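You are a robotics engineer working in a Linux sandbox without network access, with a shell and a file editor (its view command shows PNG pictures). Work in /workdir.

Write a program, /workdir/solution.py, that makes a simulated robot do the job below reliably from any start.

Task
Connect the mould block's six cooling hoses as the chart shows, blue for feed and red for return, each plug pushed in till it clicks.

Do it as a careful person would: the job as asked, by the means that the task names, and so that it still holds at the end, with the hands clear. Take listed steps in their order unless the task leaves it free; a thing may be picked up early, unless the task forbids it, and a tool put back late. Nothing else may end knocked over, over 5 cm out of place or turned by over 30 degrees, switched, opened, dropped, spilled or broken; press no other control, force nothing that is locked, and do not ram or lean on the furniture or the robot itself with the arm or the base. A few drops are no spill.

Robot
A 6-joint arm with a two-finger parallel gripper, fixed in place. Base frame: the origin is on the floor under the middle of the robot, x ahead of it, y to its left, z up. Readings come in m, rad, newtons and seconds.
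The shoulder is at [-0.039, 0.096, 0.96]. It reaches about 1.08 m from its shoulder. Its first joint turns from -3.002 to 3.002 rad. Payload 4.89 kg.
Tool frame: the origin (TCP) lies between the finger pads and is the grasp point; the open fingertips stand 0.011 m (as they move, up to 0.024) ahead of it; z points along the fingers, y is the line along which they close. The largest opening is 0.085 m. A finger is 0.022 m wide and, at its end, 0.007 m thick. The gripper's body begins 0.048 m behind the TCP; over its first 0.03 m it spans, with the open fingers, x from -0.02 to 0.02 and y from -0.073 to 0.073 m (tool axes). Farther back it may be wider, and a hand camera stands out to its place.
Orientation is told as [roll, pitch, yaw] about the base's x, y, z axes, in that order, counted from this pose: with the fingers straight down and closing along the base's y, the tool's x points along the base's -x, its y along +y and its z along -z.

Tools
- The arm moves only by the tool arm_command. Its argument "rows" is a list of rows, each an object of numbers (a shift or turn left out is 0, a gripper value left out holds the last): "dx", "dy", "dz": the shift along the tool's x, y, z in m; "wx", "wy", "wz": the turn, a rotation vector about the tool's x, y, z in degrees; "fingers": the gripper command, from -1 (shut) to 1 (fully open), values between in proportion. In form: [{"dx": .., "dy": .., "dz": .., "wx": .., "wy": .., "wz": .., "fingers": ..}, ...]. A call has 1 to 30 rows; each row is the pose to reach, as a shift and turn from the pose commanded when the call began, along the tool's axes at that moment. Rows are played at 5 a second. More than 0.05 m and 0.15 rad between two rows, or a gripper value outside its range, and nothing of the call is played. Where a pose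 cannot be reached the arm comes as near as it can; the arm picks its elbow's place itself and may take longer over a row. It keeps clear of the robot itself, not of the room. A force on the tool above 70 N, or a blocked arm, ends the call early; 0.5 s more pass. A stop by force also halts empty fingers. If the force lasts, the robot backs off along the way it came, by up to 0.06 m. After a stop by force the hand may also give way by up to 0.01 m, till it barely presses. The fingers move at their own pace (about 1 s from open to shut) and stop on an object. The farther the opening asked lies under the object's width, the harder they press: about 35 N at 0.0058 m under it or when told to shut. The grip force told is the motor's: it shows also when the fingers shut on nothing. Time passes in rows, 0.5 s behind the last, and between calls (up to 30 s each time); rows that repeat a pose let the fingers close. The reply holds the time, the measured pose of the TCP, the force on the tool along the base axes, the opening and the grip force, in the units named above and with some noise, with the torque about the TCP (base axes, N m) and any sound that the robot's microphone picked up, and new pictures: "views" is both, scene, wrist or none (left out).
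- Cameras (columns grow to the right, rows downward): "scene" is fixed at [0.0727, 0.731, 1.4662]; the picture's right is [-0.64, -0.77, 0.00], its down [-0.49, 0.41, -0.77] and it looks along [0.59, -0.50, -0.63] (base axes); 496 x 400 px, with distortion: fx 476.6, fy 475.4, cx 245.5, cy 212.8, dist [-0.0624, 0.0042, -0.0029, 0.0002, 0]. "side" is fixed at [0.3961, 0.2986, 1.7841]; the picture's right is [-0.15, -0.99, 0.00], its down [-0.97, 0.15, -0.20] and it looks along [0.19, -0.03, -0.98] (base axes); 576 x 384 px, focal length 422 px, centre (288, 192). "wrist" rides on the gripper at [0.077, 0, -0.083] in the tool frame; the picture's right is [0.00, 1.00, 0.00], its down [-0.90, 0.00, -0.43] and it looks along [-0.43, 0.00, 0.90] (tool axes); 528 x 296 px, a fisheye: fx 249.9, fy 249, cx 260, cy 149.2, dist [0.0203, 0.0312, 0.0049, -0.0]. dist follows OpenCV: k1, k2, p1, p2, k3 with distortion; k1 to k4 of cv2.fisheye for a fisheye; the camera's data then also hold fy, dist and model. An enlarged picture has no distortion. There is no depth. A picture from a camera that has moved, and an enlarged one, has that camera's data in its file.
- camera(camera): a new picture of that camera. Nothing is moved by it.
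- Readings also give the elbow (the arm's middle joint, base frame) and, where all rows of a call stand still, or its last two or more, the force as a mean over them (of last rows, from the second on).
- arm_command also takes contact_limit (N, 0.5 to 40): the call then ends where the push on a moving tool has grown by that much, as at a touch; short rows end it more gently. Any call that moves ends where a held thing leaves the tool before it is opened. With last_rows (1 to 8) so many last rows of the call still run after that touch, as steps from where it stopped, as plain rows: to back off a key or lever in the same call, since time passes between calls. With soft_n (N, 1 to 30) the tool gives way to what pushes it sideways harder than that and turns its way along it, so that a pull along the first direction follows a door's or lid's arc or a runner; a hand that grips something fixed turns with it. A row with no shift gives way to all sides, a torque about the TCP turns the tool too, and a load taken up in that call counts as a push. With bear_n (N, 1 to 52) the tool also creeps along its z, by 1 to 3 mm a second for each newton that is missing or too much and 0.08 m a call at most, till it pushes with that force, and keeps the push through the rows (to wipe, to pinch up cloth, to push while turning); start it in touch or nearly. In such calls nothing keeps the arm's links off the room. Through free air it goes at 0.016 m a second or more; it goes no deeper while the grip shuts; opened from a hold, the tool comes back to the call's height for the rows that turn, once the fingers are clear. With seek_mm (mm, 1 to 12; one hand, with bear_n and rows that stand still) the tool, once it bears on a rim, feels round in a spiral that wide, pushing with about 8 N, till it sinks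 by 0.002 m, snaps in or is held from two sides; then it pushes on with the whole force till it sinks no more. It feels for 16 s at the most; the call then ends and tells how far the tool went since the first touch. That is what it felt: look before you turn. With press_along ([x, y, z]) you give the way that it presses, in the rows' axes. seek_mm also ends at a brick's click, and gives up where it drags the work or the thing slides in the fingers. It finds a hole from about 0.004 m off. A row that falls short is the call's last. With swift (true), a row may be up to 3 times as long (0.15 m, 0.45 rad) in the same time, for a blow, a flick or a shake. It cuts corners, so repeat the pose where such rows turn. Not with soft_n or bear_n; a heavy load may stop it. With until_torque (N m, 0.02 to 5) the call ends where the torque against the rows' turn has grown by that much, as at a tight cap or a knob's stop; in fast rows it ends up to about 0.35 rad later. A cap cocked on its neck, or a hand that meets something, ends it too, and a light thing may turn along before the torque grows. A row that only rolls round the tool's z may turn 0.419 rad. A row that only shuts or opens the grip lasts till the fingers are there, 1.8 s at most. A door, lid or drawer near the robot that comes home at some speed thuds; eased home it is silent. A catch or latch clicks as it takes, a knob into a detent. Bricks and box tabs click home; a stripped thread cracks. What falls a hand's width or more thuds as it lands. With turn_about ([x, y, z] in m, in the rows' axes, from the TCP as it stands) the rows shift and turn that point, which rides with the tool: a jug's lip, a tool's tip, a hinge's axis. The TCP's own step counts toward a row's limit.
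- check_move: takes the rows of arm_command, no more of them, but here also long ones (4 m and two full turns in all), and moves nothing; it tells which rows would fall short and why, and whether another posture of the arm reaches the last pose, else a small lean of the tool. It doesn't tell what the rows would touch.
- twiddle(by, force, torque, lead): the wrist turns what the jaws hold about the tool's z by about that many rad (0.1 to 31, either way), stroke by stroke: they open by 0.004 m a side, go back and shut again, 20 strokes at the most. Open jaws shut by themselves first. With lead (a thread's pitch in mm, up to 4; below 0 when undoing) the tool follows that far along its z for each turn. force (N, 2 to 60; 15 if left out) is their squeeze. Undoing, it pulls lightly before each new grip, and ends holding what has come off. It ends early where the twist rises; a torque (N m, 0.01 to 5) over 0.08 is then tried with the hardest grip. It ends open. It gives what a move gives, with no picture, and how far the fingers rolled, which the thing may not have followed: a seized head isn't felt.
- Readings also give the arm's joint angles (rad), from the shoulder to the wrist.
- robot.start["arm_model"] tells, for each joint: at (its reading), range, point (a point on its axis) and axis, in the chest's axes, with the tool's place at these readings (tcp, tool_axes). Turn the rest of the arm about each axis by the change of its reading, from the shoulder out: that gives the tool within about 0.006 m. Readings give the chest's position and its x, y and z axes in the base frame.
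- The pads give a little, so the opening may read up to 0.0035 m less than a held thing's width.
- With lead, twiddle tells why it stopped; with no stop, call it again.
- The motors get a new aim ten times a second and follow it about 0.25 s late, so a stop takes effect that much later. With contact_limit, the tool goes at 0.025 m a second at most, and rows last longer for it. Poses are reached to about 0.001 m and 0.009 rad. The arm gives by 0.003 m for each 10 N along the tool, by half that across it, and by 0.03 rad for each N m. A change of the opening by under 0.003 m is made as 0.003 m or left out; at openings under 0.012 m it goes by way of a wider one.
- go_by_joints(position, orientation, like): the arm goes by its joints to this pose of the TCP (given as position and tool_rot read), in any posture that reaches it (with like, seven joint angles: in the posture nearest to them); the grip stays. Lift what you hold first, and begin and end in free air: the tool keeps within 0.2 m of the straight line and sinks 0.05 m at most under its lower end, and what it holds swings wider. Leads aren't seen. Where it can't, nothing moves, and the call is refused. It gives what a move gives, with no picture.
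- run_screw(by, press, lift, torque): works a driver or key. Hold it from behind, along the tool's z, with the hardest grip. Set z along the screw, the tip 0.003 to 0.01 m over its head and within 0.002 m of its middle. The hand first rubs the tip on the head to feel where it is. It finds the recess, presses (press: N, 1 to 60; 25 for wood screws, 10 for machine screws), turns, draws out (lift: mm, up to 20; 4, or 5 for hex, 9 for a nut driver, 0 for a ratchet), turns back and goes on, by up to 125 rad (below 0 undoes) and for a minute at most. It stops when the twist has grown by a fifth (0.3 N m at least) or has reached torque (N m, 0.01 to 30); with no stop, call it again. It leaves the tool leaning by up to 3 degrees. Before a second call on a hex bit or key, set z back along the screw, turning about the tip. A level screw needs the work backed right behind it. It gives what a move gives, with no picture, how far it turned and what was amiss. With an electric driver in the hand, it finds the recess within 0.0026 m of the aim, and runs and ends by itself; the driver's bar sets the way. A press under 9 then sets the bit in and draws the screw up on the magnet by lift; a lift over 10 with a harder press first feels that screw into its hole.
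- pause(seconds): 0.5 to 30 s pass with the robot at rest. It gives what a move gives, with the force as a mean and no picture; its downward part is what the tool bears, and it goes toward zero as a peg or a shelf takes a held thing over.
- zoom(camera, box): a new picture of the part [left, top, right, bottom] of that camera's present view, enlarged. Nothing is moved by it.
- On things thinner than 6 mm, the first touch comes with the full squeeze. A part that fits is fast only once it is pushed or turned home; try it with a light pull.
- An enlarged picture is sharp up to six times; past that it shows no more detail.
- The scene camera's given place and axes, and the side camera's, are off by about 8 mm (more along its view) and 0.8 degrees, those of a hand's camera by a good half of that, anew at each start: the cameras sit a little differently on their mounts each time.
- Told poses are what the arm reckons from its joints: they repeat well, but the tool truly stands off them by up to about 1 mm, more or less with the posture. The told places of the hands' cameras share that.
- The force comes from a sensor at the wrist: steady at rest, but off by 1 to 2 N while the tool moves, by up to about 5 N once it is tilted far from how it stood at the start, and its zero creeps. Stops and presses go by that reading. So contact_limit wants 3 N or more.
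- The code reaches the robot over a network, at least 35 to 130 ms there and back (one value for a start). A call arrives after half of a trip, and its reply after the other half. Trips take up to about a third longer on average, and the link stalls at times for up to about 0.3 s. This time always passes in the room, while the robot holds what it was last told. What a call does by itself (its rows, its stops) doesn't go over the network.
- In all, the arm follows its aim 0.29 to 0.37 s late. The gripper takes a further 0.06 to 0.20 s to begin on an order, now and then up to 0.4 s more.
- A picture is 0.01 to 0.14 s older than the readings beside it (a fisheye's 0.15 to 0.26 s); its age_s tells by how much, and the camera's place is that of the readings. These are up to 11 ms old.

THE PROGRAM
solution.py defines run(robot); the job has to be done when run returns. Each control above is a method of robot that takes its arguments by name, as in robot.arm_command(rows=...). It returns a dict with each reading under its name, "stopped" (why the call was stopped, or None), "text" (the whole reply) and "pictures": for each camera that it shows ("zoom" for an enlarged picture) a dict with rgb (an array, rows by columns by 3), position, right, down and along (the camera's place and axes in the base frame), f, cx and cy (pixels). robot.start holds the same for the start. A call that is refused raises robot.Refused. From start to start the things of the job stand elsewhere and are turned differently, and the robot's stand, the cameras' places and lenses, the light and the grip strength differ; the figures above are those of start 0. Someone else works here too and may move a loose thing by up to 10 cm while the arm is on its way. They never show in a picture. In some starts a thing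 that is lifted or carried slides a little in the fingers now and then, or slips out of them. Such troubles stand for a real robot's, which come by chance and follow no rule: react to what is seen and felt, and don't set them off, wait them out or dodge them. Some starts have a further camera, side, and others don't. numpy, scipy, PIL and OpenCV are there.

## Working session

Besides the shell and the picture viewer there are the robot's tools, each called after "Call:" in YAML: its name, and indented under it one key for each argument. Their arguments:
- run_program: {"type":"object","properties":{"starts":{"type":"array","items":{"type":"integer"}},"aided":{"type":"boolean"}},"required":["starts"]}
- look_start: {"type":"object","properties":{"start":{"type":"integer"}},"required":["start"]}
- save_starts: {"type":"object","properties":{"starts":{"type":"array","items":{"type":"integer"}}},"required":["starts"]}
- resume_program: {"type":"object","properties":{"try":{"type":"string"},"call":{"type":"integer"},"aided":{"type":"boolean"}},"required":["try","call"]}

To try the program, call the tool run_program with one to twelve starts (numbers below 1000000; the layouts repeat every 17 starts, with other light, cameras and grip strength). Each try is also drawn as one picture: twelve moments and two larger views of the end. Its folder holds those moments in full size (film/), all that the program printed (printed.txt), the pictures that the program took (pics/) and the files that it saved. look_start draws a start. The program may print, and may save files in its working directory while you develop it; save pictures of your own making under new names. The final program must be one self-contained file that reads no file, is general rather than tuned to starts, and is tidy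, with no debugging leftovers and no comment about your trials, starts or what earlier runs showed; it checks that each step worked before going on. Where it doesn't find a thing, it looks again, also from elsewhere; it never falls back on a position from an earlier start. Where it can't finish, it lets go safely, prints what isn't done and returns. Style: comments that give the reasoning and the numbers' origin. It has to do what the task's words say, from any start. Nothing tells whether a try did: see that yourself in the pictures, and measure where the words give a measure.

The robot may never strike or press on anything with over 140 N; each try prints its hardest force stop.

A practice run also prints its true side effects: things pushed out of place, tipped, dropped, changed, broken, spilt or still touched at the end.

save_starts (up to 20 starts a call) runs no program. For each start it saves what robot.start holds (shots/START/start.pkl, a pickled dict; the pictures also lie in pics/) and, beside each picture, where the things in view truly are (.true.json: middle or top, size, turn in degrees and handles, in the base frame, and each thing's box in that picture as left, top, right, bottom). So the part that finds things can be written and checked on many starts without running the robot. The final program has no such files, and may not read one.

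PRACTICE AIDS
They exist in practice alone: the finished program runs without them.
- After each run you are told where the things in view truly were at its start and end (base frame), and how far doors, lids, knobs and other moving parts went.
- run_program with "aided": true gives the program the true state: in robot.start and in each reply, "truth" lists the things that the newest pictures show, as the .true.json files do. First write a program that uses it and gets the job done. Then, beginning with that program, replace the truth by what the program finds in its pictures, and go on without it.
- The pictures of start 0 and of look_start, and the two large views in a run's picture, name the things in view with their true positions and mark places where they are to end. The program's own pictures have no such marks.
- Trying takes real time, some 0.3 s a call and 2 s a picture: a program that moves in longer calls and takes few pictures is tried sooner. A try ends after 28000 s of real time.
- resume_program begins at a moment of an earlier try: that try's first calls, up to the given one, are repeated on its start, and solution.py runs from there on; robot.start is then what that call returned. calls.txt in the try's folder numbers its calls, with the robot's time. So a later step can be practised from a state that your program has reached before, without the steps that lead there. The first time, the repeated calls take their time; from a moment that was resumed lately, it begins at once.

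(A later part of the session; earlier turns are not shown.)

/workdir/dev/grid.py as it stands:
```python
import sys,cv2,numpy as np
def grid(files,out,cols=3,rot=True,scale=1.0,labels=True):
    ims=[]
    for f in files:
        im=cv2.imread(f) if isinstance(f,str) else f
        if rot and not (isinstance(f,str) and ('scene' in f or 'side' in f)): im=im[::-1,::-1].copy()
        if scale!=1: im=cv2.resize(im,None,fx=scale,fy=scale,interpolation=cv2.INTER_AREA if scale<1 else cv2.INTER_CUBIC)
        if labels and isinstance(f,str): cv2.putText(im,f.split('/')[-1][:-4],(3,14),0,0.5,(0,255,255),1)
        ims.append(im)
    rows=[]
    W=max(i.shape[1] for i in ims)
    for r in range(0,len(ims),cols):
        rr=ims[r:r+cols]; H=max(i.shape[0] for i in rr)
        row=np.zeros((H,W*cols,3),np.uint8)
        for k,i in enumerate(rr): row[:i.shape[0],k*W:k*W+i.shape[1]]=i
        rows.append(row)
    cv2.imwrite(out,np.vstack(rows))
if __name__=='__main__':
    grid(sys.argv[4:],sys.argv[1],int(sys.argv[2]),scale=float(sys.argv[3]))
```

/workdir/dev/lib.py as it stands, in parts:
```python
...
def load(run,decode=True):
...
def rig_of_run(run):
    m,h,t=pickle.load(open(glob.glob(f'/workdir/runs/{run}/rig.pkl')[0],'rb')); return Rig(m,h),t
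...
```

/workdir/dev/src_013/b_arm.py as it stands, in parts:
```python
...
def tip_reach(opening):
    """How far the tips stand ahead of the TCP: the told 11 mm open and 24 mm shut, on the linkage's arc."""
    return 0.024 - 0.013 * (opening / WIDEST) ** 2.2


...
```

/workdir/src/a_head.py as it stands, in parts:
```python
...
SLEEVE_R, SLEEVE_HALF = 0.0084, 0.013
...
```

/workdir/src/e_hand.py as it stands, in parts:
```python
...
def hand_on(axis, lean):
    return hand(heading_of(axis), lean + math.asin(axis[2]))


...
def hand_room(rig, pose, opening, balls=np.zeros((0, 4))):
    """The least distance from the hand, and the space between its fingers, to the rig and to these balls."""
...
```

```bash
cd /workdir && ls dev && cat dev/sub.py dev/build.py dev/rec.py dev/plan.py dev/sum.py dev/nt.sh dev/t_looks.py dev/t_plan.py dev/resume.py; ls; ls tries 2>/dev/null | tail -30
```

```text
_main.py
ba0.py
base0.py
build.py
e1.py
e2.py
e3.py
e4.py
e5.py
e6.py
e7.py
grid.py
lib.py
m1.py
m2.py
m3.py
nt.sh
patch.py
plan.py
rec.py
resume.py
show.py
src_013
sub.py
sum.py
t_aim.py
t_aim2.py
t_chart.py
t_chart2.py
t_coarse.py
t_crop.py
t_held.py
t_held0.py
t_lay.py
t_looks.py
t_over.py
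t_plan.py
t_plugs.py
t_prof.py
def sub(p,*pairs):
    p='/workdir/src/'+p; s=open(p).read()
    for a,b in pairs:
        assert s.count(a)==1,(p,a,s.count(a))
        s=s.replace(a,b)
    open(p,'w').write(s)
def between(p,a,b,new):
    p='/workdir/src/'+p; s=open(p).read()
    assert s.count(a)==1,(p,a,s.count(a))
    i=s.index(a); j=s.index(b,i) if b else len(s)
    open(p,'w').write(s[:i]+new+s[j:])
"""python3 dev/build.py [main.py|-] [--final]: join the parts into solution.py"""
import sys,glob
parts=sorted(glob.glob('/workdir/src/*.py'))
s=''.join(open(p).read() for p in parts)
args=[a for a in sys.argv[1:] if not a.startswith('--')]
if '--final' in sys.argv:
    s=''.join(l for l in s.splitlines(True) if not l.rstrip().endswith('#D'))
else:
    for a in args: s+='\n\n'+open(a).read()
    s+=open('/workdir/dev/rec.py').read()
compile(s,'solution.py','exec')
open('/workdir/solution.py','w').write(s); print(len(s.splitlines()),'lines')


import pickle as _pk, time as _tm
np.set_printoptions(precision=4, suppress=True, linewidth=220)
class _Rec:
    def __init__(s, robot):
        s._r = robot; s.start = robot.start; s.Refused = robot.Refused; s.n = 0
        s._f = open('log.pkl', 'wb'); s._put('start', {}, robot.start)
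    def _put(s, name, args, o):
        o = dict(o)
        if 'pictures' in o:
            o['pictures'] = {k: dict(P, rgb=cv2.imencode('.png', np.asarray(P['rgb']))[1]) for k, P in o['pictures'].items()}
        _pk.dump((s.n, name, args, o), s._f); s._f.flush(); s.n += 1
    def __getattr__(s, name):
        def call(**kw):
            o = getattr(s._r, name)(**kw)
            s._put(name, kw, o)
            if name == 'arm_command' and (o['stopped'] or 'heard' in o['text']):
                note(f"    t={o['t']} F={o.get('mean force') or o['ft_force']} w={o['width']}", o['stopped'] or '', *[l for l in o['text'].splitlines() if l.startswith('heard')])
            return o
        return call
_run = run
def run(robot):
    global REC
    REC = _Rec(robot)
    _run(REC)
_notes = open('notes.txt', 'w')
def note(*a):
    print(f'[{REC.n}]', *a, file=_notes, flush=True)
def keep_rig(rig, arm):
    _pk.dump((list(rig.middles.values()), list(rig.headings.values()), arm.trim), open('rig.pkl', 'wb'))
_looks = open('looks.pkl', 'wb')
def keep(views, plugs):
    _pk.dump((REC.n, len(views), [dict(colour=p.colour, centre=p.centre, axis=p.axis, score=p.score, socket=p.socket, hose=p.hose,
              mate=plugs.index(p.mate) if p.mate in plugs else None) for p in plugs]), _looks); _looks.flush()
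    nm = lambda p: '?' if p is None else p.socket or 'o'
    note('LOOK', *[p.colour[0] + nm(p) + nm(p.mate) for p in plugs if p.mate not in plugs or plugs.index(p) < plugs.index(p.mate)])
"""plan.py run:call ... : plan view of what a look found (mm; x = along the face, y = out), with heights"""
exec(open('/workdir/dev/lib.py').read())
def plan(rig,plugs,title='',s0=-130,s1=660,k=1.0,extra=()):
    im=np.full((int(360*k),int((s1-s0)*k),3),235,np.uint8)
    def P(X):
        d=np.asarray(X)-rig.sockets['1']
        return np.int32(np.stack([(-1000*d@rig.left-s0)*k,(-1000*d@rig.ahead+25)*k],-1)*16)
    for o in (0,100,200,300): cv2.line(im,(0,int((o+25)*k)),(im.shape[1],int((o+25)*k)),(200,200,200))
    for n,S in rig.sockets.items(): cv2.putText(im,n,tuple(P(S)//16+[-4,-5]),0,0.45,(0,0,0))
    segs=[]
    for p in plugs:
        if p.mate in plugs and plugs.index(p.mate)<plugs.index(p): continue
        for a,b in zip(p.hose[:-1],p.hose[1:]): segs.append((a[2],a,b,p.colour,0.007))
    for p in plugs:
        segs+= [(p.centre[2],p.at(-0.013),p.at(0.013),p.colour,0.012),(p.centre[2]-0.001,p.at(-0.023),p.at(0.029),'brass',0.007)]
    for z,a,b,c,w in sorted(segs,key=lambda s:s[0]):
        t=float(np.clip((z-rig.bench)/0.05,0,1.2))
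        col={'blue':(120+110*t,170*t,60*t),'red':(60*t,150*t,130+100*t),'brass':(0,170,200)}[c]
        cv2.line(im,tuple(P(a)),tuple(P(b)),col,max(1,int(w*1000*k)),cv2.LINE_AA,4)
    for X in extra: cv2.circle(im,tuple(P(X)),60,(0,120,0),1,cv2.LINE_AA,4)
    cv2.putText(im,title,(4,im.shape[0]-6),0,0.5,(0,0,0))
    return im
if __name__=='__main__':
    ims=[]; cols=2; kw={}
    for a in sys.argv[1:]:
        if a[0]=='c': cols=int(a[1:]); continue
        if a[0]=='k': kw['k']=float(a[1:]); continue
        run,*ns=a.split(':'); rig,_=rig_of_run(run)
        for n,k,ps in looks(run):
            if not ns or str(n) in ns[0].split(','): ims.append(plan(rig,ps,f'{run}:{n}',**kw))
    grid(ims,'view/g.png',cols,rot=False)
"""sum.py run-prefix : short account of runs"""
import sys,glob,re
for d in sorted(glob.glob(f'/workdir/runs/{sys.argv[1]}*'),key=lambda d:int(d.split('start')[1])):
    out=[]
    for l in open(d+'/notes.txt'):
        n=l.split(']')[0][1:]; w=l.split('] ',1)[1].split()
        if not w: continue
        if w[0]=='FIRST': out.append(f'{w[1]}({float(w[-1])*1000:.0f})')
        elif w[0]=='SECOND':
            v=[float(x) for x in re.findall(r'-?\d+\.\d*',l.split('lies')[1])]; out.append(f'{w[1]}<{v[1]*1000:.0f},{-v[0]*1000:.0f}>')
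        elif w[0]=='HOME' and w[2]!='True': out.append('NOCLICK')
        elif w[0]=='MISHAP': out.append(f'MISHAP@{n}[{" ".join(w[1:])[:38]}]')
        elif w[0] in('PUSH','UNPLUG'): out.append(f'{w[0]}@{n}:'+'/'.join(w[1:]))
        elif w[0] in('DOUBT','shift','ASIDE'): out.append(f'{w[0].upper()}@{n}')
        elif w[0]=='entry' and abs(float(re.findall(r'-?\d+\.\d*',l)[0]))>5: out.append(f'BLOCKED@{n}')
        elif 'heard' in l and w[0]!='push' and not l.rstrip().endswith('heard: snap'): out.append(f'@{n}:'+l.split('heard')[1].strip(': \n'))
    print(d.split('/')[-1],' '.join(out),'|',open(d+'/printed.txt').read().strip()[-40:].replace('\n',' '))
#!/bin/bash
# nt.sh run from to
awk -F'[][]' -v a=$2 -v b=$3 '$2>=a && $2<=b' /workdir/runs/$1/notes.txt | sed 's/: the force on the tool changed.*//; s/np.float64//' | cut -c1-170
"""t_looks.py [-v] run[:call] ... : redo the looks of runs"""
exec(open('/workdir/dev/lib.py').read())
VERBOSE='-v' in sys.argv
ims=[]
for a in [a for a in sys.argv[1:] if a[0]!='-']:
    run,*only=a.split(':'); rig,trim=rig_of_run(run); L=load(run)
    for n,k,old in looks(run):
        if only and str(n) not in only: continue
        V=views_before(L,n,k,trim); t0=time.time(); P=find_hoses(rig,V,[])
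        print(n,summary(P),'|',' '.join(f'{p.socket}:{p.proud*1000:.1f}/{p.score:.2f}' for p in P if p.socket),'| low',[round(float(p.score),2) for p in P if not p.socket and p.score<0.7],f'{time.time()-t0:.1f}s')
        if only:
            for v in V[:3]:
                im=draw(v,P,1.2); m=cv2.resize(v.clear,im.shape[1::-1])<0.5; im[m]=im[m]//2+np.uint8([0,0,100]); ims.append(im)
if ims: grid(ims,'view/g.png',3)
"""first choices on the stored looks of the 010 layouts, and reach at the landing"""
exec(open('/workdir/dev/plan.py').read().split("if __name__")[0])
LINKS = [Link("blue", *p) for p in ("1B", "2C", "3A")] + [Link("red", *p) for p in ("D6", "E4", "F5")]
D={}
for f in glob.glob('/tmp/over_*.pkl'): D.update(pickle.load(open(f,'rb')))
class Stop(Exception): pass
for run in sorted({k[0] for k in D},key=lambda r:int(r.split('start')[1])):
    rig,trim=rig_of_run(run); s=load(run)[0][3]
    class R: start=s
    arm=Arm(R); job=Job(arm,rig,LINKS); f=job.fitter
    f.grip=Grip(Plug('',np.zeros(3),level(0)),(np.array([-0.01,0,0.018]),hand(0,0.26)))
    short=[round(1000*np.linalg.norm((f.grip.plug(f.aloft(rig.sockets[n]-0.03*rig.ahead,HANG,rig.heading,TILT)).centre-rig.sockets[n]+0.03*rig.ahead)[:2])) for n in '12AC6']
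    print(run,'pulled in',short)
    for colour in ('red','blue'):
        best=max([D[run,n] for n in (23,29,35)],key=lambda P:sum(d['colour']==colour and d['mate'] is not None and d['centre'][2]<rig.bench+0.04 for d in P)-0.1*len(P))
        ps=[Plug(d['colour'],d['centre'],d['axis'],d['score']) for d in best]
        for p,d in zip(ps,best): p.socket,p.hose,p.mate=d['socket'],d['hose'],None if d['mate'] is None else ps[d['mate']]
        job.plugs=ps; link=[l for l in job.links if l.colour==colour][0]; rec=[]
        note=lambda *a: rec.append(a)
        def take(*a): raise Stop
        job.take=take; t0=time.time()
        try: job.first_end(link,[p for p in ps if p.colour==colour and p.mate])
        except Stop: pass
        o=sorted([a for a in rec if a[0]=='  option'],key=lambda a:a[4])
        print('  ',colour,f'{time.time()-t0:.1f}s',' | '.join(f"{a[1]} s{round(-1000*(a[2]-rig.sockets['1'])@rig.left)} c{a[4]} room{a[6]:.0f} land{a[8]*1000:.0f}/{a[9]:.0f} rid{a[11]:.0f} out{a[13]:.0f}" for a in o[:3]))
"""resume.py run main.py : build solution.py for resume_program; main.py defines main(robot, arm, rig)"""
import sys,subprocess
exec(open('/workdir/dev/lib.py').read())
run,main=sys.argv[1:3]
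import os
src=run
while not os.path.exists(f'/workdir/runs/{src}/rig.pkl'): raise SystemExit('no rig')
s=load(run,False)[0][3]; rig,trim=rig_of_run(run)
txt=open(main).read()+f'''

def run(robot):
    class Fake:
        start = dict(robot.start, arm_model={s["arm_model"]!r}, pictures=dict(wrist=dict(rgb=np.zeros((296, 528, 3)))))
    Fake.start["chest position"] = {s["chest position"]!r}
    if "position" not in Fake.start:
        Fake.start.update({{k: v for k, v in robot.pause(seconds=0.5).items() if k != "pictures"}})
    arm = Arm(Fake)
    arm.robot, arm.trim = robot, np.array({list(map(float,trim))!r})
    rig = Rig(np.array({np.array(list(rig.middles.values())).tolist()!r}), {list(map(float,rig.headings.values()))!r})
    keep_rig(rig, arm)
    REC.first = Fake.start
    main(robot, arm, rig)
LINKS = [Link("blue", *p) for p in ("1B", "2C", "3A")] + [Link("red", *p) for p in ("D6", "E4", "F5")]
'''
open('/workdir/dev/_main.py','w').write(txt)
subprocess.run(['python3','/workdir/dev/build.py','/workdir/dev/_main.py'])
dev
pics
runs
shots
solution.py
src
start0
view
```

```bash
cd /workdir && cat dev/lib.py dev/show.py && python3 dev/sum.py 020 && python3 dev/sum.py 019 && ls runs | tail -30; nproc; df -h /workdir | tail -1
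```

```text
import glob,pickle,sys,time
sys.path.insert(0,'/workdir/dev')
from grid import grid
for _p in sorted(glob.glob('/workdir/src/*.py')): exec(compile(open(_p).read(),_p,'exec'))
np.set_printoptions(precision=4,suppress=True,linewidth=220)
def load(run,decode=True):
    out=[]
    f=open(glob.glob(f'/workdir/runs/{run}/log.pkl')[0],'rb')
    while True:
        try: n,name,args,o=pickle.load(f)
        except (EOFError,pickle.UnpicklingError): break
        if decode:
            for P in o.get('pictures',{}).values(): P['rgb']=cv2.imdecode(P['rgb'],1)
        out.append((n,name,args,o))
    return out
def zooms(L): return [(n,o['pictures']['zoom']) for n,name,a,o in L if name=='zoom']
def bgr(v): return np.ascontiguousarray(v.rgb[:,:,::-1])
def rig_of_run(run):
    m,h,t=pickle.load(open(glob.glob(f'/workdir/runs/{run}/rig.pkl')[0],'rb')); return Rig(m,h),t
def draw(view,plugs,scale=1.5,extra=(),shape=None):
    im=cv2.resize(bgr(view),None,fx=scale,fy=scale,interpolation=cv2.INTER_CUBIC)
    P=lambda X:np.int32(((view.project(X)+0.5)*scale-0.5)*16)
    cols=[(0,255,255),(255,255,0),(255,0,255),(255,255,255),(0,160,255),(0,255,0)]*3; k=0; done=set()
    for p in plugs:
        if id(p) not in done:
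            cv2.polylines(im,[P(p.hose)],False,cols[k] if p.mate else (0,0,0),1,cv2.LINE_AA,4); k+=1; done.add(id(p.mate))
        for uv in on_plug(view,p.centre[None],p.axis[None],(OUTLINES[1] if shape is None else shape)[:,0])[0]:
            cv2.circle(im,tuple(np.int32(((uv+0.5)*scale-0.5)*16)),8,(0,255,255) if p.socket is None else (0,255,0),-1,cv2.LINE_AA,4)
    for X in extra: cv2.circle(im,tuple(P(X)),40,(255,255,255),1,cv2.LINE_AA,4)
    return im

def note(*a): print(*a) if VERBOSE else 0
def keep(*a): pass
def looks(run):
    out=[]; f=open(glob.glob(f'/workdir/runs/{run}/looks.pkl')[0],'rb')
    while True:
        try: n,k,D=pickle.load(f)
        except EOFError: return out
        ps=[Plug(d['colour'],d['centre'],d['axis'],d['score']) for d in D]
        for p,d in zip(ps,D): p.socket,p.hose,p.mate=d['socket'],d['hose'],None if d['mate'] is None else ps[d['mate']]
        out.append((n,k,ps))

def views_before(L,n,k,trim):
    out=[]; last=None
    for m,name,a,o in L:
        if m>=n: break
        if name=='zoom':
            pose=(np.array(last['position']),Rotation.from_euler('xyz',last['tool_rot']).as_matrix()@FINGERS_DOWN)
            out.append((o['pictures']['zoom'],pose,last['width']))
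        elif 'position' in o: last=o
    return [mask_fingers(View(P,trim),pose,w) for P,pose,w in out[-k:]]
def summary(plugs):
    nm=lambda p:'?' if p is None else (p.socket or 'o')
    return ' '.join(p.colour[0]+nm(p)+nm(p.mate) for p in plugs if p.mate not in plugs or plugs.index(p)<plugs.index(p.mate))
"""show.py run:call[:view] ... : overlay of the look that ended at that call, or the plain picture of that call"""
exec(open('/workdir/dev/lib.py').read())
import functools
ims=[]; scale=1.3; cols=2
LL=functools.lru_cache(None)(load)
for a in sys.argv[1:]:
    if a.startswith('x'): scale=float(a[1:]); continue
    if a.startswith('c'): cols=int(a[1:]); continue
    run,n,*k=a.split(':'); n=int(n); rig,trim=rig_of_run(run); Z=[(m,P) for m,P in zooms(LL(run)) if m<n]
    lk=[l for l in looks(run) if l[0]==n]
    v=View(Z[-1-(int(k[0]) if k else (1 if lk else 0))][1],trim)
    im=draw(v,lk[0][2] if lk else [],scale)
    ims.append(im)
grid(ims,'view/g.png',cols)
020_start18 6(80) D<91,36> E(-75) 4<-87,47> 5(105) F<106,54> B(110) 1<105,41> 2(-75) C<-86,37> 3(-55) A<-53,27> |  hoses are connected as the chart shows.
020_start22 D(-80) 6<-100,37> 4(65) E<73,31> F(-110) MISHAP@149[stopped in row 3: the force on the too] PUSH@157:F/1.7 5<-80,41> ASIDE@177 5<-145,111> 1(-80) B<-90,31> C(110) 2<122,68> 3(-55) A<-59,28> |  hoses are connected as the chart shows.
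020_start26 6(80) D<92,32> 4(70) E<81,35> 5(105) F<106,47> B(80) DOUBT@211 1<91,33> C(110) 2<135,75> 3(-55) A<-58,28> |  hoses are connected as the chart shows.
020_start28 6(100) D<98,38> E(-75) 4<-86,42> 5(110) F<106,51> 1(-80) B<-91,33> C(110) 2<120,63> 3(-50) A<-60,28> |  hoses are connected as the chart shows.
020_start29 D(-80) 6<-96,46> E(-80) 4<-92,43> F(-105) 5<-77,33> ASIDE@157 5<-102,47> 1(-80) BLOCKED@221 BLOCKED@225 BLOCKED@229 B<-90,32> 2(-75) BLOCKED@285 C<-81,33> 3(-55) A<-60,28> |  hoses are connected as the chart shows.
020_start30 6(80) D<95,37> 4(65) E<74,32> F(-100) 5<-80,34> ASIDE@155 5<-111,58> MISHAP@179[something is in the fingers' way] 5<-110,58> ASIDE@186 MISHAP@191[something is in the fingers' way] 5<-109,58> ASIDE@199 MISHAP@204[something is in the fingers' way] 5<-110,54> ASIDE@212 MISHAP@217[something is in the fingers' way] 5<-108,54> ASIDE@225 MISHAP@230[something is in the fingers' way] 5<-109,53> ASIDE@238 MISHAP@243[something is in the fingers' way] 5<-109,51> ASIDE@251 MISHAP@256[something is in the fingers' way] PUSH@264:6/1.5 5<-110,50> 1(-80) B<-92,32> C(110) ASIDE@372 DOUBT@393 C(110) DOUBT@427 DOUBT@433 DOUBT@445 DOUBT@457 DOUBT@469 ASIDE@481 NOCLICK @489:pop 2(-80) C<-137,94> ASIDE@531 C<-80,244> ASIDE@548 MISHAP@556[stopped in row 15: the force on the to] C<-104,226> ASIDE@565 DOUBT@582 C<-59,259> ASIDE@588 DOUBT@606 A(65) ASIDE@612 A(65) ASIDE@633 DOUBT@654 3(-55) A<-69,35> | Not done: the blue hose from 2 to C.
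020_start31 D(-90) 6<-98,33> 4(65) E<74,31> F(-110) 5<-92,48> ASIDE@158 MISHAP@163[something is in the fingers' way] 5<-98,48> 1(-80) B<-92,33> C(110) 2<123,69> NOCLICK PUSH@308:2/4.8 3(-55) A<-60,28> |  hoses are connected as the chart shows.
020_start32 6(80) D<86,28> E(-80) 4<-87,41> 5(110) F<106,49> B(75) 1<90,31> BLOCKED@227 2(-75) C<-83,35> DOUBT@288 A(50) ASIDE@294 A(50) 3<68,32> |  hoses are connected as the chart shows.
020_start33 D(-80) 6<-99,31> 4(65) E<73,31> F(-110) MISHAP@141[the plug sits too askew in the fingers] F(-110) ASIDE@155 5(110) ASIDE@177 5(105) F<112,66> MISHAP@236[the plug sits too askew in the fingers] F<113,68> ASIDE@246 DOUBT@264 F<128,73> ASIDE@270 F<106,44> MISHAP@299[the plug sits too askew in the fingers] F<105,46> ASIDE@308 F<118,60> ASIDE@326 F<152,140> ASIDE@344 F<146,135> ASIDE@361 F<147,127> ASIDE@378 F<148,151> ASIDE@395 F<149,131> ASIDE@412 F<143,117> ASIDE@429 MISHAP@434[something is in the fingers' way] B(110) 1<95,47> C(110) 2<123,68> A(40) ASIDE@553 3(-50) ASIDE@575 3(-50) ASIDE@596 3(-50) A<-61,34> | Not done: the red hose from F to 5.
020_start40 D(-65) 6<-88,22> 4(100) E<118,64> ASIDE@103 E<154,134> 5(105) ASIDE@146 5(105) F<105,51> NOCLICK PUSH@220:F/5.5 B(75) 1<86,40> BLOCKED@287 2(-80) C<-83,35> A(50) ASIDE@350 3(-50) A<-63,35> |  hoses are connected as the chart shows.
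019_start20 D(-80) 6<-91,28> E(-65) ASIDE@75 4(70) E<76,34> 5(105) MISHAP@153[something is in the fingers' way] 5(100) ASIDE@160 5(105) PUSH@207:6/1.4 F<91,36> B(70) 1<74,28> C(110) 2<136,67> NOCLICK PUSH@370:2/5.0 A(50) 3<47,26> |  hoses are connected as the chart shows.
019_start21 D(-75) 6<-90,33> E(-80) MISHAP@85[stopped in row 30: the force on the to] E(-80) 4<-73,28> 5(110) F<106,48> 1(-80) B<-86,30> C(110) 2<129,56> NOCLICK PUSH@311:2/5.4 3(-55) NOCLICK PUSH@360:3/4.4 A<-55,28> |  hoses are connected as the chart shows.
019_start23 D(-65) 6<-87,21> 4(95) E<70,33> 5(105) ASIDE@128 5(105) F<92,25> 1(-80) B<-100,52> 2(-80) C<-80,34> A(50) MISHAP@319[stopped in row 28: the force on the to] A(50) MISHAP@336[stopped in row 27: the force on the to] A(45) MISHAP@353[stopped in row 28: the force on the to] A(50) MISHAP@370[stopped in row 26: the force on the to] A(50) MISHAP@387[stopped in row 26: the force on the to] PUSH@396:B/1.4 PUSH@421:1/1.3 A(50) MISHAP@455[stopped in row 27: the force on the to] A(50) MISHAP@472[stopped in row 26: the force on the to] PUSH@481:1/1.4 A(50) MISHAP@512[something is in the fingers' way] A(50) ASIDE@519 3(-50) | Not done: the blue hose from 3 to A.
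019_start24 D(-65) 6<-88,30> ASIDE@50 6<-110,217> 4(70) E<70,28> 5(105) F<103,43> 1(-55) B<-77,28> ASIDE@231 B<-116,209> C(60) ASIDE@275 2(-75) C<-88,37> A(55) ASIDE@349 3(-55) ASIDE@370 3(-55) A<-38,44> |  hoses are connected as the chart shows.
019_start25 D(-70) 6<-95,39> ASIDE@50 6<-104,225> E(-80) 4<-90,42> 5(110) F<108,45> 1(-80) B<-36,27> 2(-75) C<-65,26> DOUBT@304 3(-45) ASIDE@310 3(-45) A<-54,28> |  hoses are connected as the chart shows.
019_start30  | ted, because the chart couldn't be read.
012_start0
012_start9
013_start0
013_start10
013_start2
013_start7
014_start10
015_start10
016_start10
017_start10
018_start0
018_start10
018_start2
018_start7
019_start20
019_start21
019_start23
019_start24
019_start25
019_start30
020_start18
020_start22
020_start26
020_start28
020_start29
020_start30
020_start31
020_start32
020_start33
020_start40
2
/dev/vda        252G  4.0G   78G   5% /
```

```bash
cd /workdir && sh dev/nt.sh 020_start33 0 700 | grep -v -E "push|entry|mouth|held|descent|refit" | head -120
```

```text
[17] chart 0.9321900745445865
[23] LOOK boo roo roo roo
[23]   option 6 [0.6144 0.1926 0.7489] cost 2.2 room 4.0 landing 0.08 14.6 ridden 0.0 outlook 2.1
[23]   option D [0.6432 0.3349 0.7486] cost 1.5 room 14.9 landing -0.08 15.0 ridden 0.0 outlook 2.1
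[23]   option D [0.6127 0.2237 0.7488] cost 2.2 room 4.1 landing -0.08 15.0 ridden 0.0 outlook 2.1
[23]   option 6 [0.6583 0.2866 0.7488] cost 1.5 room 17.0 landing 0.08 14.6 ridden 0.0 outlook 2.1
[23]   option D [0.6596 0.1189 0.749 ] cost 0.0 room 16.7 landing -0.08 15.0 ridden 0.0 outlook 0.0
[23]   option 6 [0.6891 0.0785 0.7489] cost 0.0 room 16.6 landing 0.08 14.6 ridden 0.0 outlook 0.0
[23] FIRST D [0.6596 0.1189 0.749 ] -0.08
[26] hold 0.0 16.7 0.0288 [-0.0038  0.      0.0193] 0.26 roll 0.0
[41]     t=82.8 F=[-13.71, -2.55, 2.02] w=0.0169  heard: snap
[44] HOME D True
[50] LOOK boo rDo roo roo
[50] SECOND 6 lies [-0.0312 -0.0989 -0.0388] -0.36 0.05 0.92
[53] hold 0.0 8.9 0.0288 [-0.0039  0.0004  0.0192] 0.26 roll -0.0
[55]     t=108.9 F=[0.2, 0.1, -0.4] w=0.0291 stopped in row 15
[66]     t=135.3 F=[-12.3, -1.2, 2.85] w=0.0169  heard: snap
[69] HOME 6 True
[75] LOOK boo rD6 roo roo
[75]   option E [0.6431 0.3346 0.7494] cost 9.9 room 14.1 landing -0.11 4.5 ridden 0.0 outlook 12.0
[75]   option 4 [0.6581 0.2864 0.7488] cost 16.3 room -1.0 landing 0.065 6.6 ridden 0.0 outlook 12.0
[75]   option 4 [0.614  0.1927 0.7489] cost 1.1 room 3.6 landing 0.065 6.6 ridden 0.0 outlook 0.0
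[75]   option E [0.6127 0.2236 0.7494] cost 2.7 room 5.1 landing -0.11 4.5 ridden 0.0 outlook 0.0
[75] FIRST 4 [0.614  0.1927 0.7489] 0.065
[78] hold 0.7 4.1 0.0238 [-0.0039  0.002   0.0192] 0.26 roll 0.0
[80]     t=162.5 F=[-0.3, 0.3, 0.2] w=0.0231 stopped in row 15
[93]     t=199.4 F=[-11.4, 0.35, 0.82] w=0.0169  heard: snap
[96] HOME 4 True
[102] LOOK boo rD6 r4o roo
[102] SECOND E lies [-0.0313  0.0727 -0.0366] 0.24 0.24 0.85
[105] hold 0.5 7.4 0.0288 [-0.0037  0.0002  0.0195] 0.36 roll -0.0
[117]     t=245.1 F=[-12.66, -0.25, 1.03] w=0.0169  heard: snap
[120] HOME E True
[126] LOOK boo rD6 rE4 roo
[126]   option F [0.6432 0.3346 0.7493] cost 15.6 room 5.7 landing -0.11 -10.5 ridden 5.6 outlook 0.0
[126]   option 5 [0.6584 0.2865 0.7486] cost 41.9 room -7.8 landing 0.105 1.7 ridden 19.1 outlook 0.0
[126] FIRST F [0.6432 0.3346 0.7493] -0.11
[129] hold 0.0 5.7 0.0288 [-0.0039  0.0004  0.0192] 0.26 roll 0.0
[131]     t=271.8 F=[-0.5, 0.0, -0.7] w=0.0289 stopped in row 15
[141] MISHAP the plug sits too askew in the fingers
[155] LOOK boo rD6 rE4 roo
[155]   option 5 [0.6502 0.2519 0.7494] cost 39.4 room -4.9 landing 0.11 2.3 ridden 19.1 outlook 0.0
[155]   option F [0.6421 0.3341 0.7497] cost 31.6 room 5.1 landing -0.11 -10.5 ridden 5.6 outlook 0.0
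[155] FIRST F [0.6421 0.3341 0.7497] -0.11
[155] ASIDE None [0.6421 0.3341 0.7497]
[155] hose hold 15.1 0.087 [0.5566 0.3168 0.744 ] 0.0 ([], [(0.3)])
[159]     t=367.9 F=[-0.2, -0.2, 0.2] w=0.0192 stopped in row 15
[163] place ((1.9), array([-43.7434, -37.2909,   0.    ]), 1.28)
[169]     t=409.6 F=[-0.6, 0.1, 1.2] w=0.0065 stopped in row 8
[177] LOOK boo bo? rD6 rE4 roo ro?
[177]   option F [0.5141 0.3682 0.7498] cost 35.8 room -14.1 landing -0.11 -10.5 ridden 0.0 outlook 0.0
[177]   option 5 [0.5367 0.3636 0.7504] cost 26.2 room -11.1 landing 0.11 2.6 ridden 0.0 outlook 0.0
[177] FIRST 5 [0.5367 0.3636 0.7504] 0.11
[177] ASIDE None [0.5367 0.3636 0.7504]
[177] hose hold 11.4 0.078 [0.5216 0.2874 0.7477] -0.01 ([], [])
[181]     t=439.6 F=[-0.5, 0.0, -0.3] w=0.0195 stopped in row 15
[183] place ((2.0), array([ 44.1107, -28.4487,  -3.6928]), 0.13)
[190]     t=476.9 F=[0.4, -0.1, -0.3] w=0.006 stopped in row 8
[198] LOOK boo boo rD6 rE4 roo
[198]   option F [0.5563 0.3356 0.7495] cost 11.6 room 3.6 landing -0.11 -10.5 ridden 0.0 outlook 0.0
[198]   option 5 [0.5856 0.3326 0.7496] cost 6.1 room 3.5 landing 0.105 1.7 ridden 0.0 outlook 0.0
[198] FIRST 5 [0.5856 0.3326 0.7496] 0.105
[201] hold 1.7 3.5 0.0238 [-0.0032  0.0014  0.0212] 0.26 roll 0.09
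[216]     t=545.5 F=[-13.9, -3.49, 1.65] w=0.0169  heard: snap
[219] HOME 5 True
[225] LOOK boo boo rD6 rE4 r5o
[225] SECOND F lies [-0.0659  0.1125 -0.0372] 0.57 0.23 0.92
[228] hold 0.2 4.5 0.0238 [-0.0039  0.0003  0.0192] 0.26 roll 0.0
[236] MISHAP the plug sits too askew in the fingers
[246] LOOK boo rD6 rE4 r5o
[246] SECOND F lies [-0.0676  0.1129 -0.0372] 0.61 0.24 0.92
[246] ASIDE None [0.6883 0.2533 0.7514]
[246] hose hold 11.0 0.111 [0.5977 0.1938 0.7763] 0.12 ([], [])
[252] place ((2.2), array([-41.0545, -35.6343, -32.3104]), 1.14)
[264] LOOK boo boo rD6 rEo r4? r5o
[264] DOUBT Link(colour='red', left='E', right='4')
[270] LOOK boo bo? rD6 rE4 r5o
[270] SECOND F lies [-0.073   0.1282 -0.0401] 0.85 0.03 0.85
[270] ASIDE None [0.6829 0.2685 0.7484]
[270] hose hold 8.2 0.112 [0.6015 0.1918 0.7473] -0.05 ([], [(0.04), np.float64(0.06)])
[274]     t=679.9 F=[0.0, -0.4, 0.4] w=0.0187 stopped in row 15
[276] place ((2.5), array([-54.3819, -60.1173,  -3.2428]), 1.05)
[288] LOOK boo rD6 rE4 r5o
[288] SECOND F lies [-0.0442  0.1061 -0.0395] 0.57 0.02 0.93
[291] hold 0.2 4.6 0.0238 [-0.0039  0.0003  0.0192] 0.26 roll 0.0
[299] MISHAP the plug sits too askew in the fingers
[308] LOOK boo rD6 rE4 r5o
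[308] SECOND F lies [-0.0458  0.1048 -0.0397] 0.57 0.03 0.94
[308] ASIDE None [0.7101 0.2451 0.7489]
[308] hose hold 11.1 0.141 [0.5858 0.1789 0.7446] 0.0 ([], [(0.065), np.float64(0.055)])
[314] place ((2.8), array([-30.5243, -75.1064,  -0.5789]), 1.33)
[326] LOOK boo rD6 rE4 r5o
[326] SECOND F lies [-0.0599  0.1182 -0.0394] 0.73 0.03 0.9
[326] ASIDE None [0.6959 0.2585 0.7491]
[326] hose hold 10.9 0.154 [0.5743 0.1645 0.744 ] 0.14 ([], [(0.055), np.float64(0.055)])
[330]     t=830.8 F=[0.4, -1.0, -0.5] w=0.0192 stopped in row 15
[332] place ((15.2), array([-19.3767, -27.5154,   0.    ]), 0.84)
[344] LOOK boo rD6 rE4 r5o
[344] SECOND F lies [-0.14    0.1515 -0.0392] 1.35 0.01 0.61
[344] ASIDE None [0.6159 0.2919 0.7493]
[344] hose hold 13.7 0.149 [0.5668 0.1511 0.7447] 0.01 ([], [(0.04)])
[348]     t=881.8 F=[-0.2, -0.8, -0.3] w=0.0195 stopped in row 15
[350] place ((1.6), array([-13.6274, -56.2817,  -0.65  ]), 0.55)
[361] LOOK boo rD6 rE4 r5o
[361] SECOND F lies [-0.1352  0.1456 -0.0392] 1.29 0.01 0.82
[361] ASIDE None [0.6207 0.286  0.7494]
[361] hose hold 1.3 0.082 [0.5951 0.2078 0.7511] 0.09 ([], [(0.04)])
[367] place ((1.6), array([-50.4681, -46.1805,  -7.0445]), 0.61)
[370]     t=948.5 F=[0.9, -0.6, 0.1] w=0.006 stopped in row 23
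[378] LOOK boo rD6 rE4 r5o
[378] SECOND F lies [-0.1268  0.1472 -0.0391] 1.22 -0.0 0.92
[378] ASIDE None [0.629  0.2876 0.7494]
[378] hose hold 13.5 0.116 [0.5799 0.1828 0.7481] -0.21 ([], [(0.045)])
[382]     t=977.6 F=[1.1, -0.6, -0.9] w=0.0195 stopped in row 15
[384] place ((1.8), array([-31.2566, -54.7683,  -4.072 ]), 0.68)
[387]     t=997.4 F=[1.0, -1.1, 0.1] w=0.006 stopped in row 23
[395] LOOK boo rD6 rE4 r5o
[395] SECOND F lies [-0.1507  0.1484 -0.0402] 1.42 -0.01 0.74
[395] ASIDE None [0.6052 0.2887 0.7483]
[395] hose hold 7.7 0.087 [0.5874 0.2035 0.752 ] 0.06 ([], [(0.02)])
```

```bash
cd /workdir && python3 dev/plan.py 020_start33:126,225,246,270,288,326,344,378,395,429 c2 k0.8
```

```text
(no output)
```

View /workdir/view/g.png

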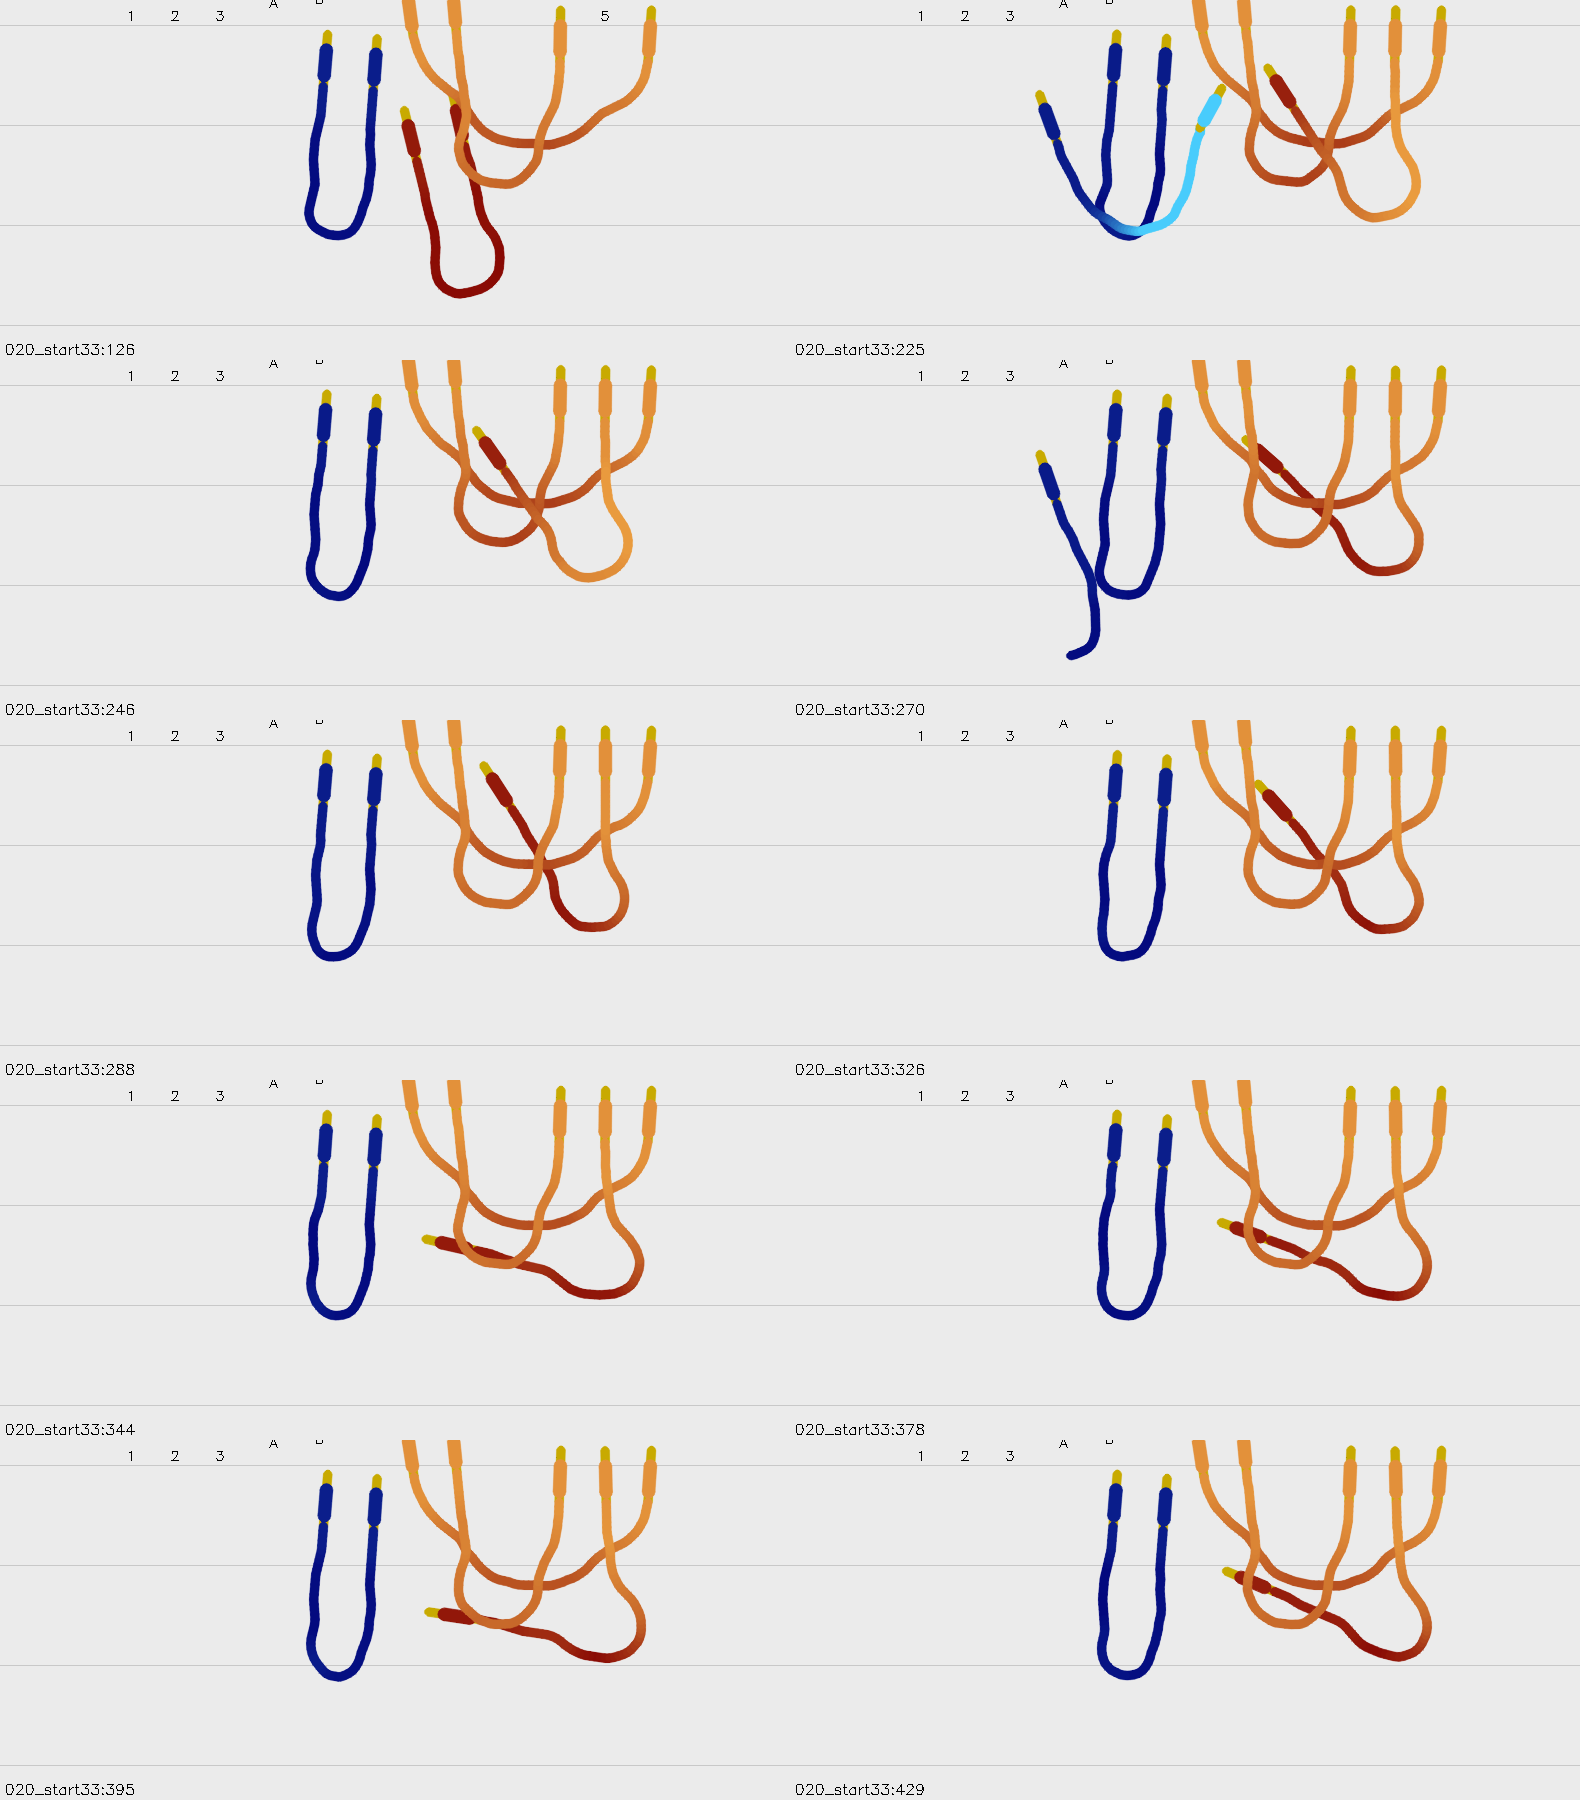

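```bash
cd /workdir && cat > dev/t_false.py <<'EOF'
"""found plugs against the truth in aided runs"""
exec(open('/workdir/dev/lib.py').read())
L=load('020_start30',False)
for n,name,a,o in L:
    if n in (154,):
        for t in o['truth']: print({k:v for k,v in t.items() if k not in('box',)})
EOF
python3 dev/t_false.py | cut -c1-260
```

```text
{'name': 'blue hose', 'centre': [0.473, 0.462, 0.745], 'corners': [[0.406, 0.471, 0.744], [0.409, 0.437, 0.743], [0.556, 0.451, 0.748], [0.547, 0.5, 0.748]], 'top_z': 0.749}
{'name': 'blue hose plug', 'centre': [0.571, 0.504, 0.748], 'size': [0.017, 0.017, 0.052], 'yaw': 100.0, 'tilt': 90, 'foot_top_z': [0.74, 0.757]}
{'name': 'blue hose plug', 'centre': [0.579, 0.455, 0.748], 'size': [0.017, 0.017, 0.052], 'yaw': 100.0, 'tilt': 90, 'foot_top_z': [0.74, 0.757]}
{'name': 'blue hose', 'centre': [0.464, 0.33, 0.748], 'corners': [[0.397, 0.334, 0.752], [0.402, 0.301, 0.746], [0.547, 0.327, 0.748], [0.535, 0.373, 0.75]], 'top_z': 0.753}
{'name': 'blue hose plug', 'centre': [0.559, 0.379, 0.749], 'size': [0.017, 0.017, 0.052], 'yaw': 104.0, 'tilt': 87, 'foot_top_z': [0.738, 0.76]}
{'name': 'blue hose plug', 'centre': [0.57, 0.334, 0.748], 'size': [0.017, 0.017, 0.052], 'yaw': 106.0, 'tilt': 90, 'foot_top_z': [0.739, 0.758]}
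{'name': 'blue hose', 'centre': [0.489, 0.317, 0.754], 'corners': [[0.458, 0.373, 0.744], [0.498, 0.242, 0.753], [0.509, 0.24, 0.748], [0.488, 0.385, 0.754]], 'top_z': 0.764}
{'name': 'blue hose plug', 'centre': [0.519, 0.218, 0.749], 'size': [0.017, 0.017, 0.052], 'yaw': -156.0, 'tilt': 91, 'foot_top_z': [0.738, 0.76]}
{'name': 'blue hose plug', 'centre': [0.495, 0.218, 0.75], 'size': [0.017, 0.017, 0.052], 'yaw': 171.0, 'tilt': 82, 'foot_top_z': [0.736, 0.764]}
{'name': 'red hose', 'centre': [0.584, 0.06, 0.774], 'corners': [[0.523, 0.048, 0.772], [0.652, 0.009, 0.755], [0.672, 0.082, 0.788], [0.536, 0.097, 0.779]], 'top_z': 0.788}
{'name': 'red hose plug', 'centre': [0.696, 0.083, 0.788], 'size': [0.017, 0.017, 0.052], 'yaw': 92.0, 'tilt': 90, 'foot_top_z': [0.779, 0.797]}
{'name': 'red hose plug', 'centre': [0.674, 0.003, 0.75], 'size': [0.017, 0.017, 0.052], 'yaw': 73.0, 'tilt': 79, 'foot_top_z': [0.736, 0.765]}
{'name': 'red hose', 'centre': [0.61, 0.057, 0.773], 'corners': [[0.625, 0.149, 0.78], [0.591, 0.0, 0.767], [0.673, -0.054, 0.788], [0.669, 0.171, 0.788]], 'top_z': 0.788}
{'name': 'red hose plug', 'centre': [0.693, 0.172, 0.788], 'size': [0.017, 0.017, 0.052], 'yaw': 94.0, 'tilt': 90, 'foot_top_z': [0.777, 0.799]}
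{'name': 'red hose plug', 'centre': [0.697, -0.054, 0.788], 'size': [0.017, 0.017, 0.052], 'yaw': 88.0, 'tilt': 90, 'foot_top_z': [0.779, 0.797]}
{'name': 'red hose', 'centre': [0.593, 0.079, 0.779], 'corners': [[0.537, 0.104, 0.771], [0.539, 0.053, 0.772], [0.673, 0.035, 0.788], [0.67, 0.127, 0.789]], 'top_z': 0.789}
```

```bash
cd /workdir && cat > /tmp/t_roll.py <<'EOF'
exec(open('/workdir/dev/lib.py').read())
def hand_boxes(opening):
    half, tip = opening / 2, tip_reach(opening)
    steps = [(0.011, 0.011, half + 0.008, 0.0), (0.011, 0.011, half + 0.013, 0.01),
             (0.014, 0.014, half + 0.024, 0.037), (0.014,0.014,half+0.032,0.044),(0.018,0.018,half+0.036,0.052),(0.018,0.018,half+0.046,0.065),
             (0.02, 0.02, 0.07, 0.072), (0.057, 0.045, 0.045, 0.1), (0.0, 0.108, 0.02, 0.095)]
    return np.array([[(-front, -side, -0.3), (back, side, tip - up)] for front, back, side, up in steps])
seen={}
for d in sorted(glob.glob('/workdir/runs/*/rig.pkl')):
    run=d.split('/')[-2]; seen[int(run.split('start')[1])%17]=run
for k in sorted(seen):
    rig,_=rig_of_run(seen[k]); out=[]
    for name in '3AF4':
        inward=rig.inward[name]; row=[]
        for lean in (0.12,0.26,0.36):
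            rs=[]
            for roll in (0,0.1,-0.1,0.2,-0.2,0.3,-0.3):
                axes=Rotation.from_rotvec(roll*inward).as_matrix()@hand_on(inward,lean)
                pose=rig.sockets[name]-(SLEEVE_HALF+0.004)*inward-axes@[0,0,0.0183],axes
                rs.append(1000*hand_room(rig,pose,0.0169))
            row.append((round(rs[0]),round(max(rs))))
        if min(r[0] for r in row)<4: out.append(f'{name}:{row}')
    print(k,seen[k],'recess',[round(1000*(rig.sockets[a]-rig.sockets[b])@rig.ahead) for a,b in('A3','F4')],*out)
EOF
python3 /tmp/t_roll.py
```

```text
0 018_start0 recess [-7, -2] 3:[(0, 5), (4, 5), (5, 5)]
1 020_start18 recess [16, 2] A:[(-2, 5), (-1, 5), (-1, 5)]
2 018_start2 recess [-2, 0]
3 019_start20 recess [-5, 10] 3:[(1, 5), (5, 5), (5, 5)] F:[(-2, 5), (0, 5), (3, 5)]
4 019_start21 recess [0, 0]
5 020_start22 recess [7, 13] A:[(1, 5), (5, 5), (5, 5)] F:[(-2, 5), (-1, 5), (3, 5)]
6 020_start40 recess [-5, 18] 3:[(0, 5), (5, 5), (5, 5)] F:[(-2, 5), (-1, 5), (-1, 5)]
7 019_start24 recess [0, 0]
8 019_start25 recess [0, 0]
9 020_start26 recess [0, 0]
10 018_start10 recess [0, 0]
11 020_start28 recess [0, 17] F:[(-1, 5), (-1, 5), (-1, 5)]
12 020_start29 recess [0, 0]
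13 020_start30 recess [-7, -1]
14 020_start31 recess [8, 22] A:[(1, 5), (5, 5), (5, 5)] F:[(-2, 5), (-1, 5), (-1, 5)]
15 020_start32 recess [4, 2] A:[(3, 5), (5, 5), (5, 5)]
16 020_start33 recess [13, 33] A:[(-2, 5), (1, 5), (5, 5)] F:[(-3, 5), (-3, 5), (-4, 5)]
```

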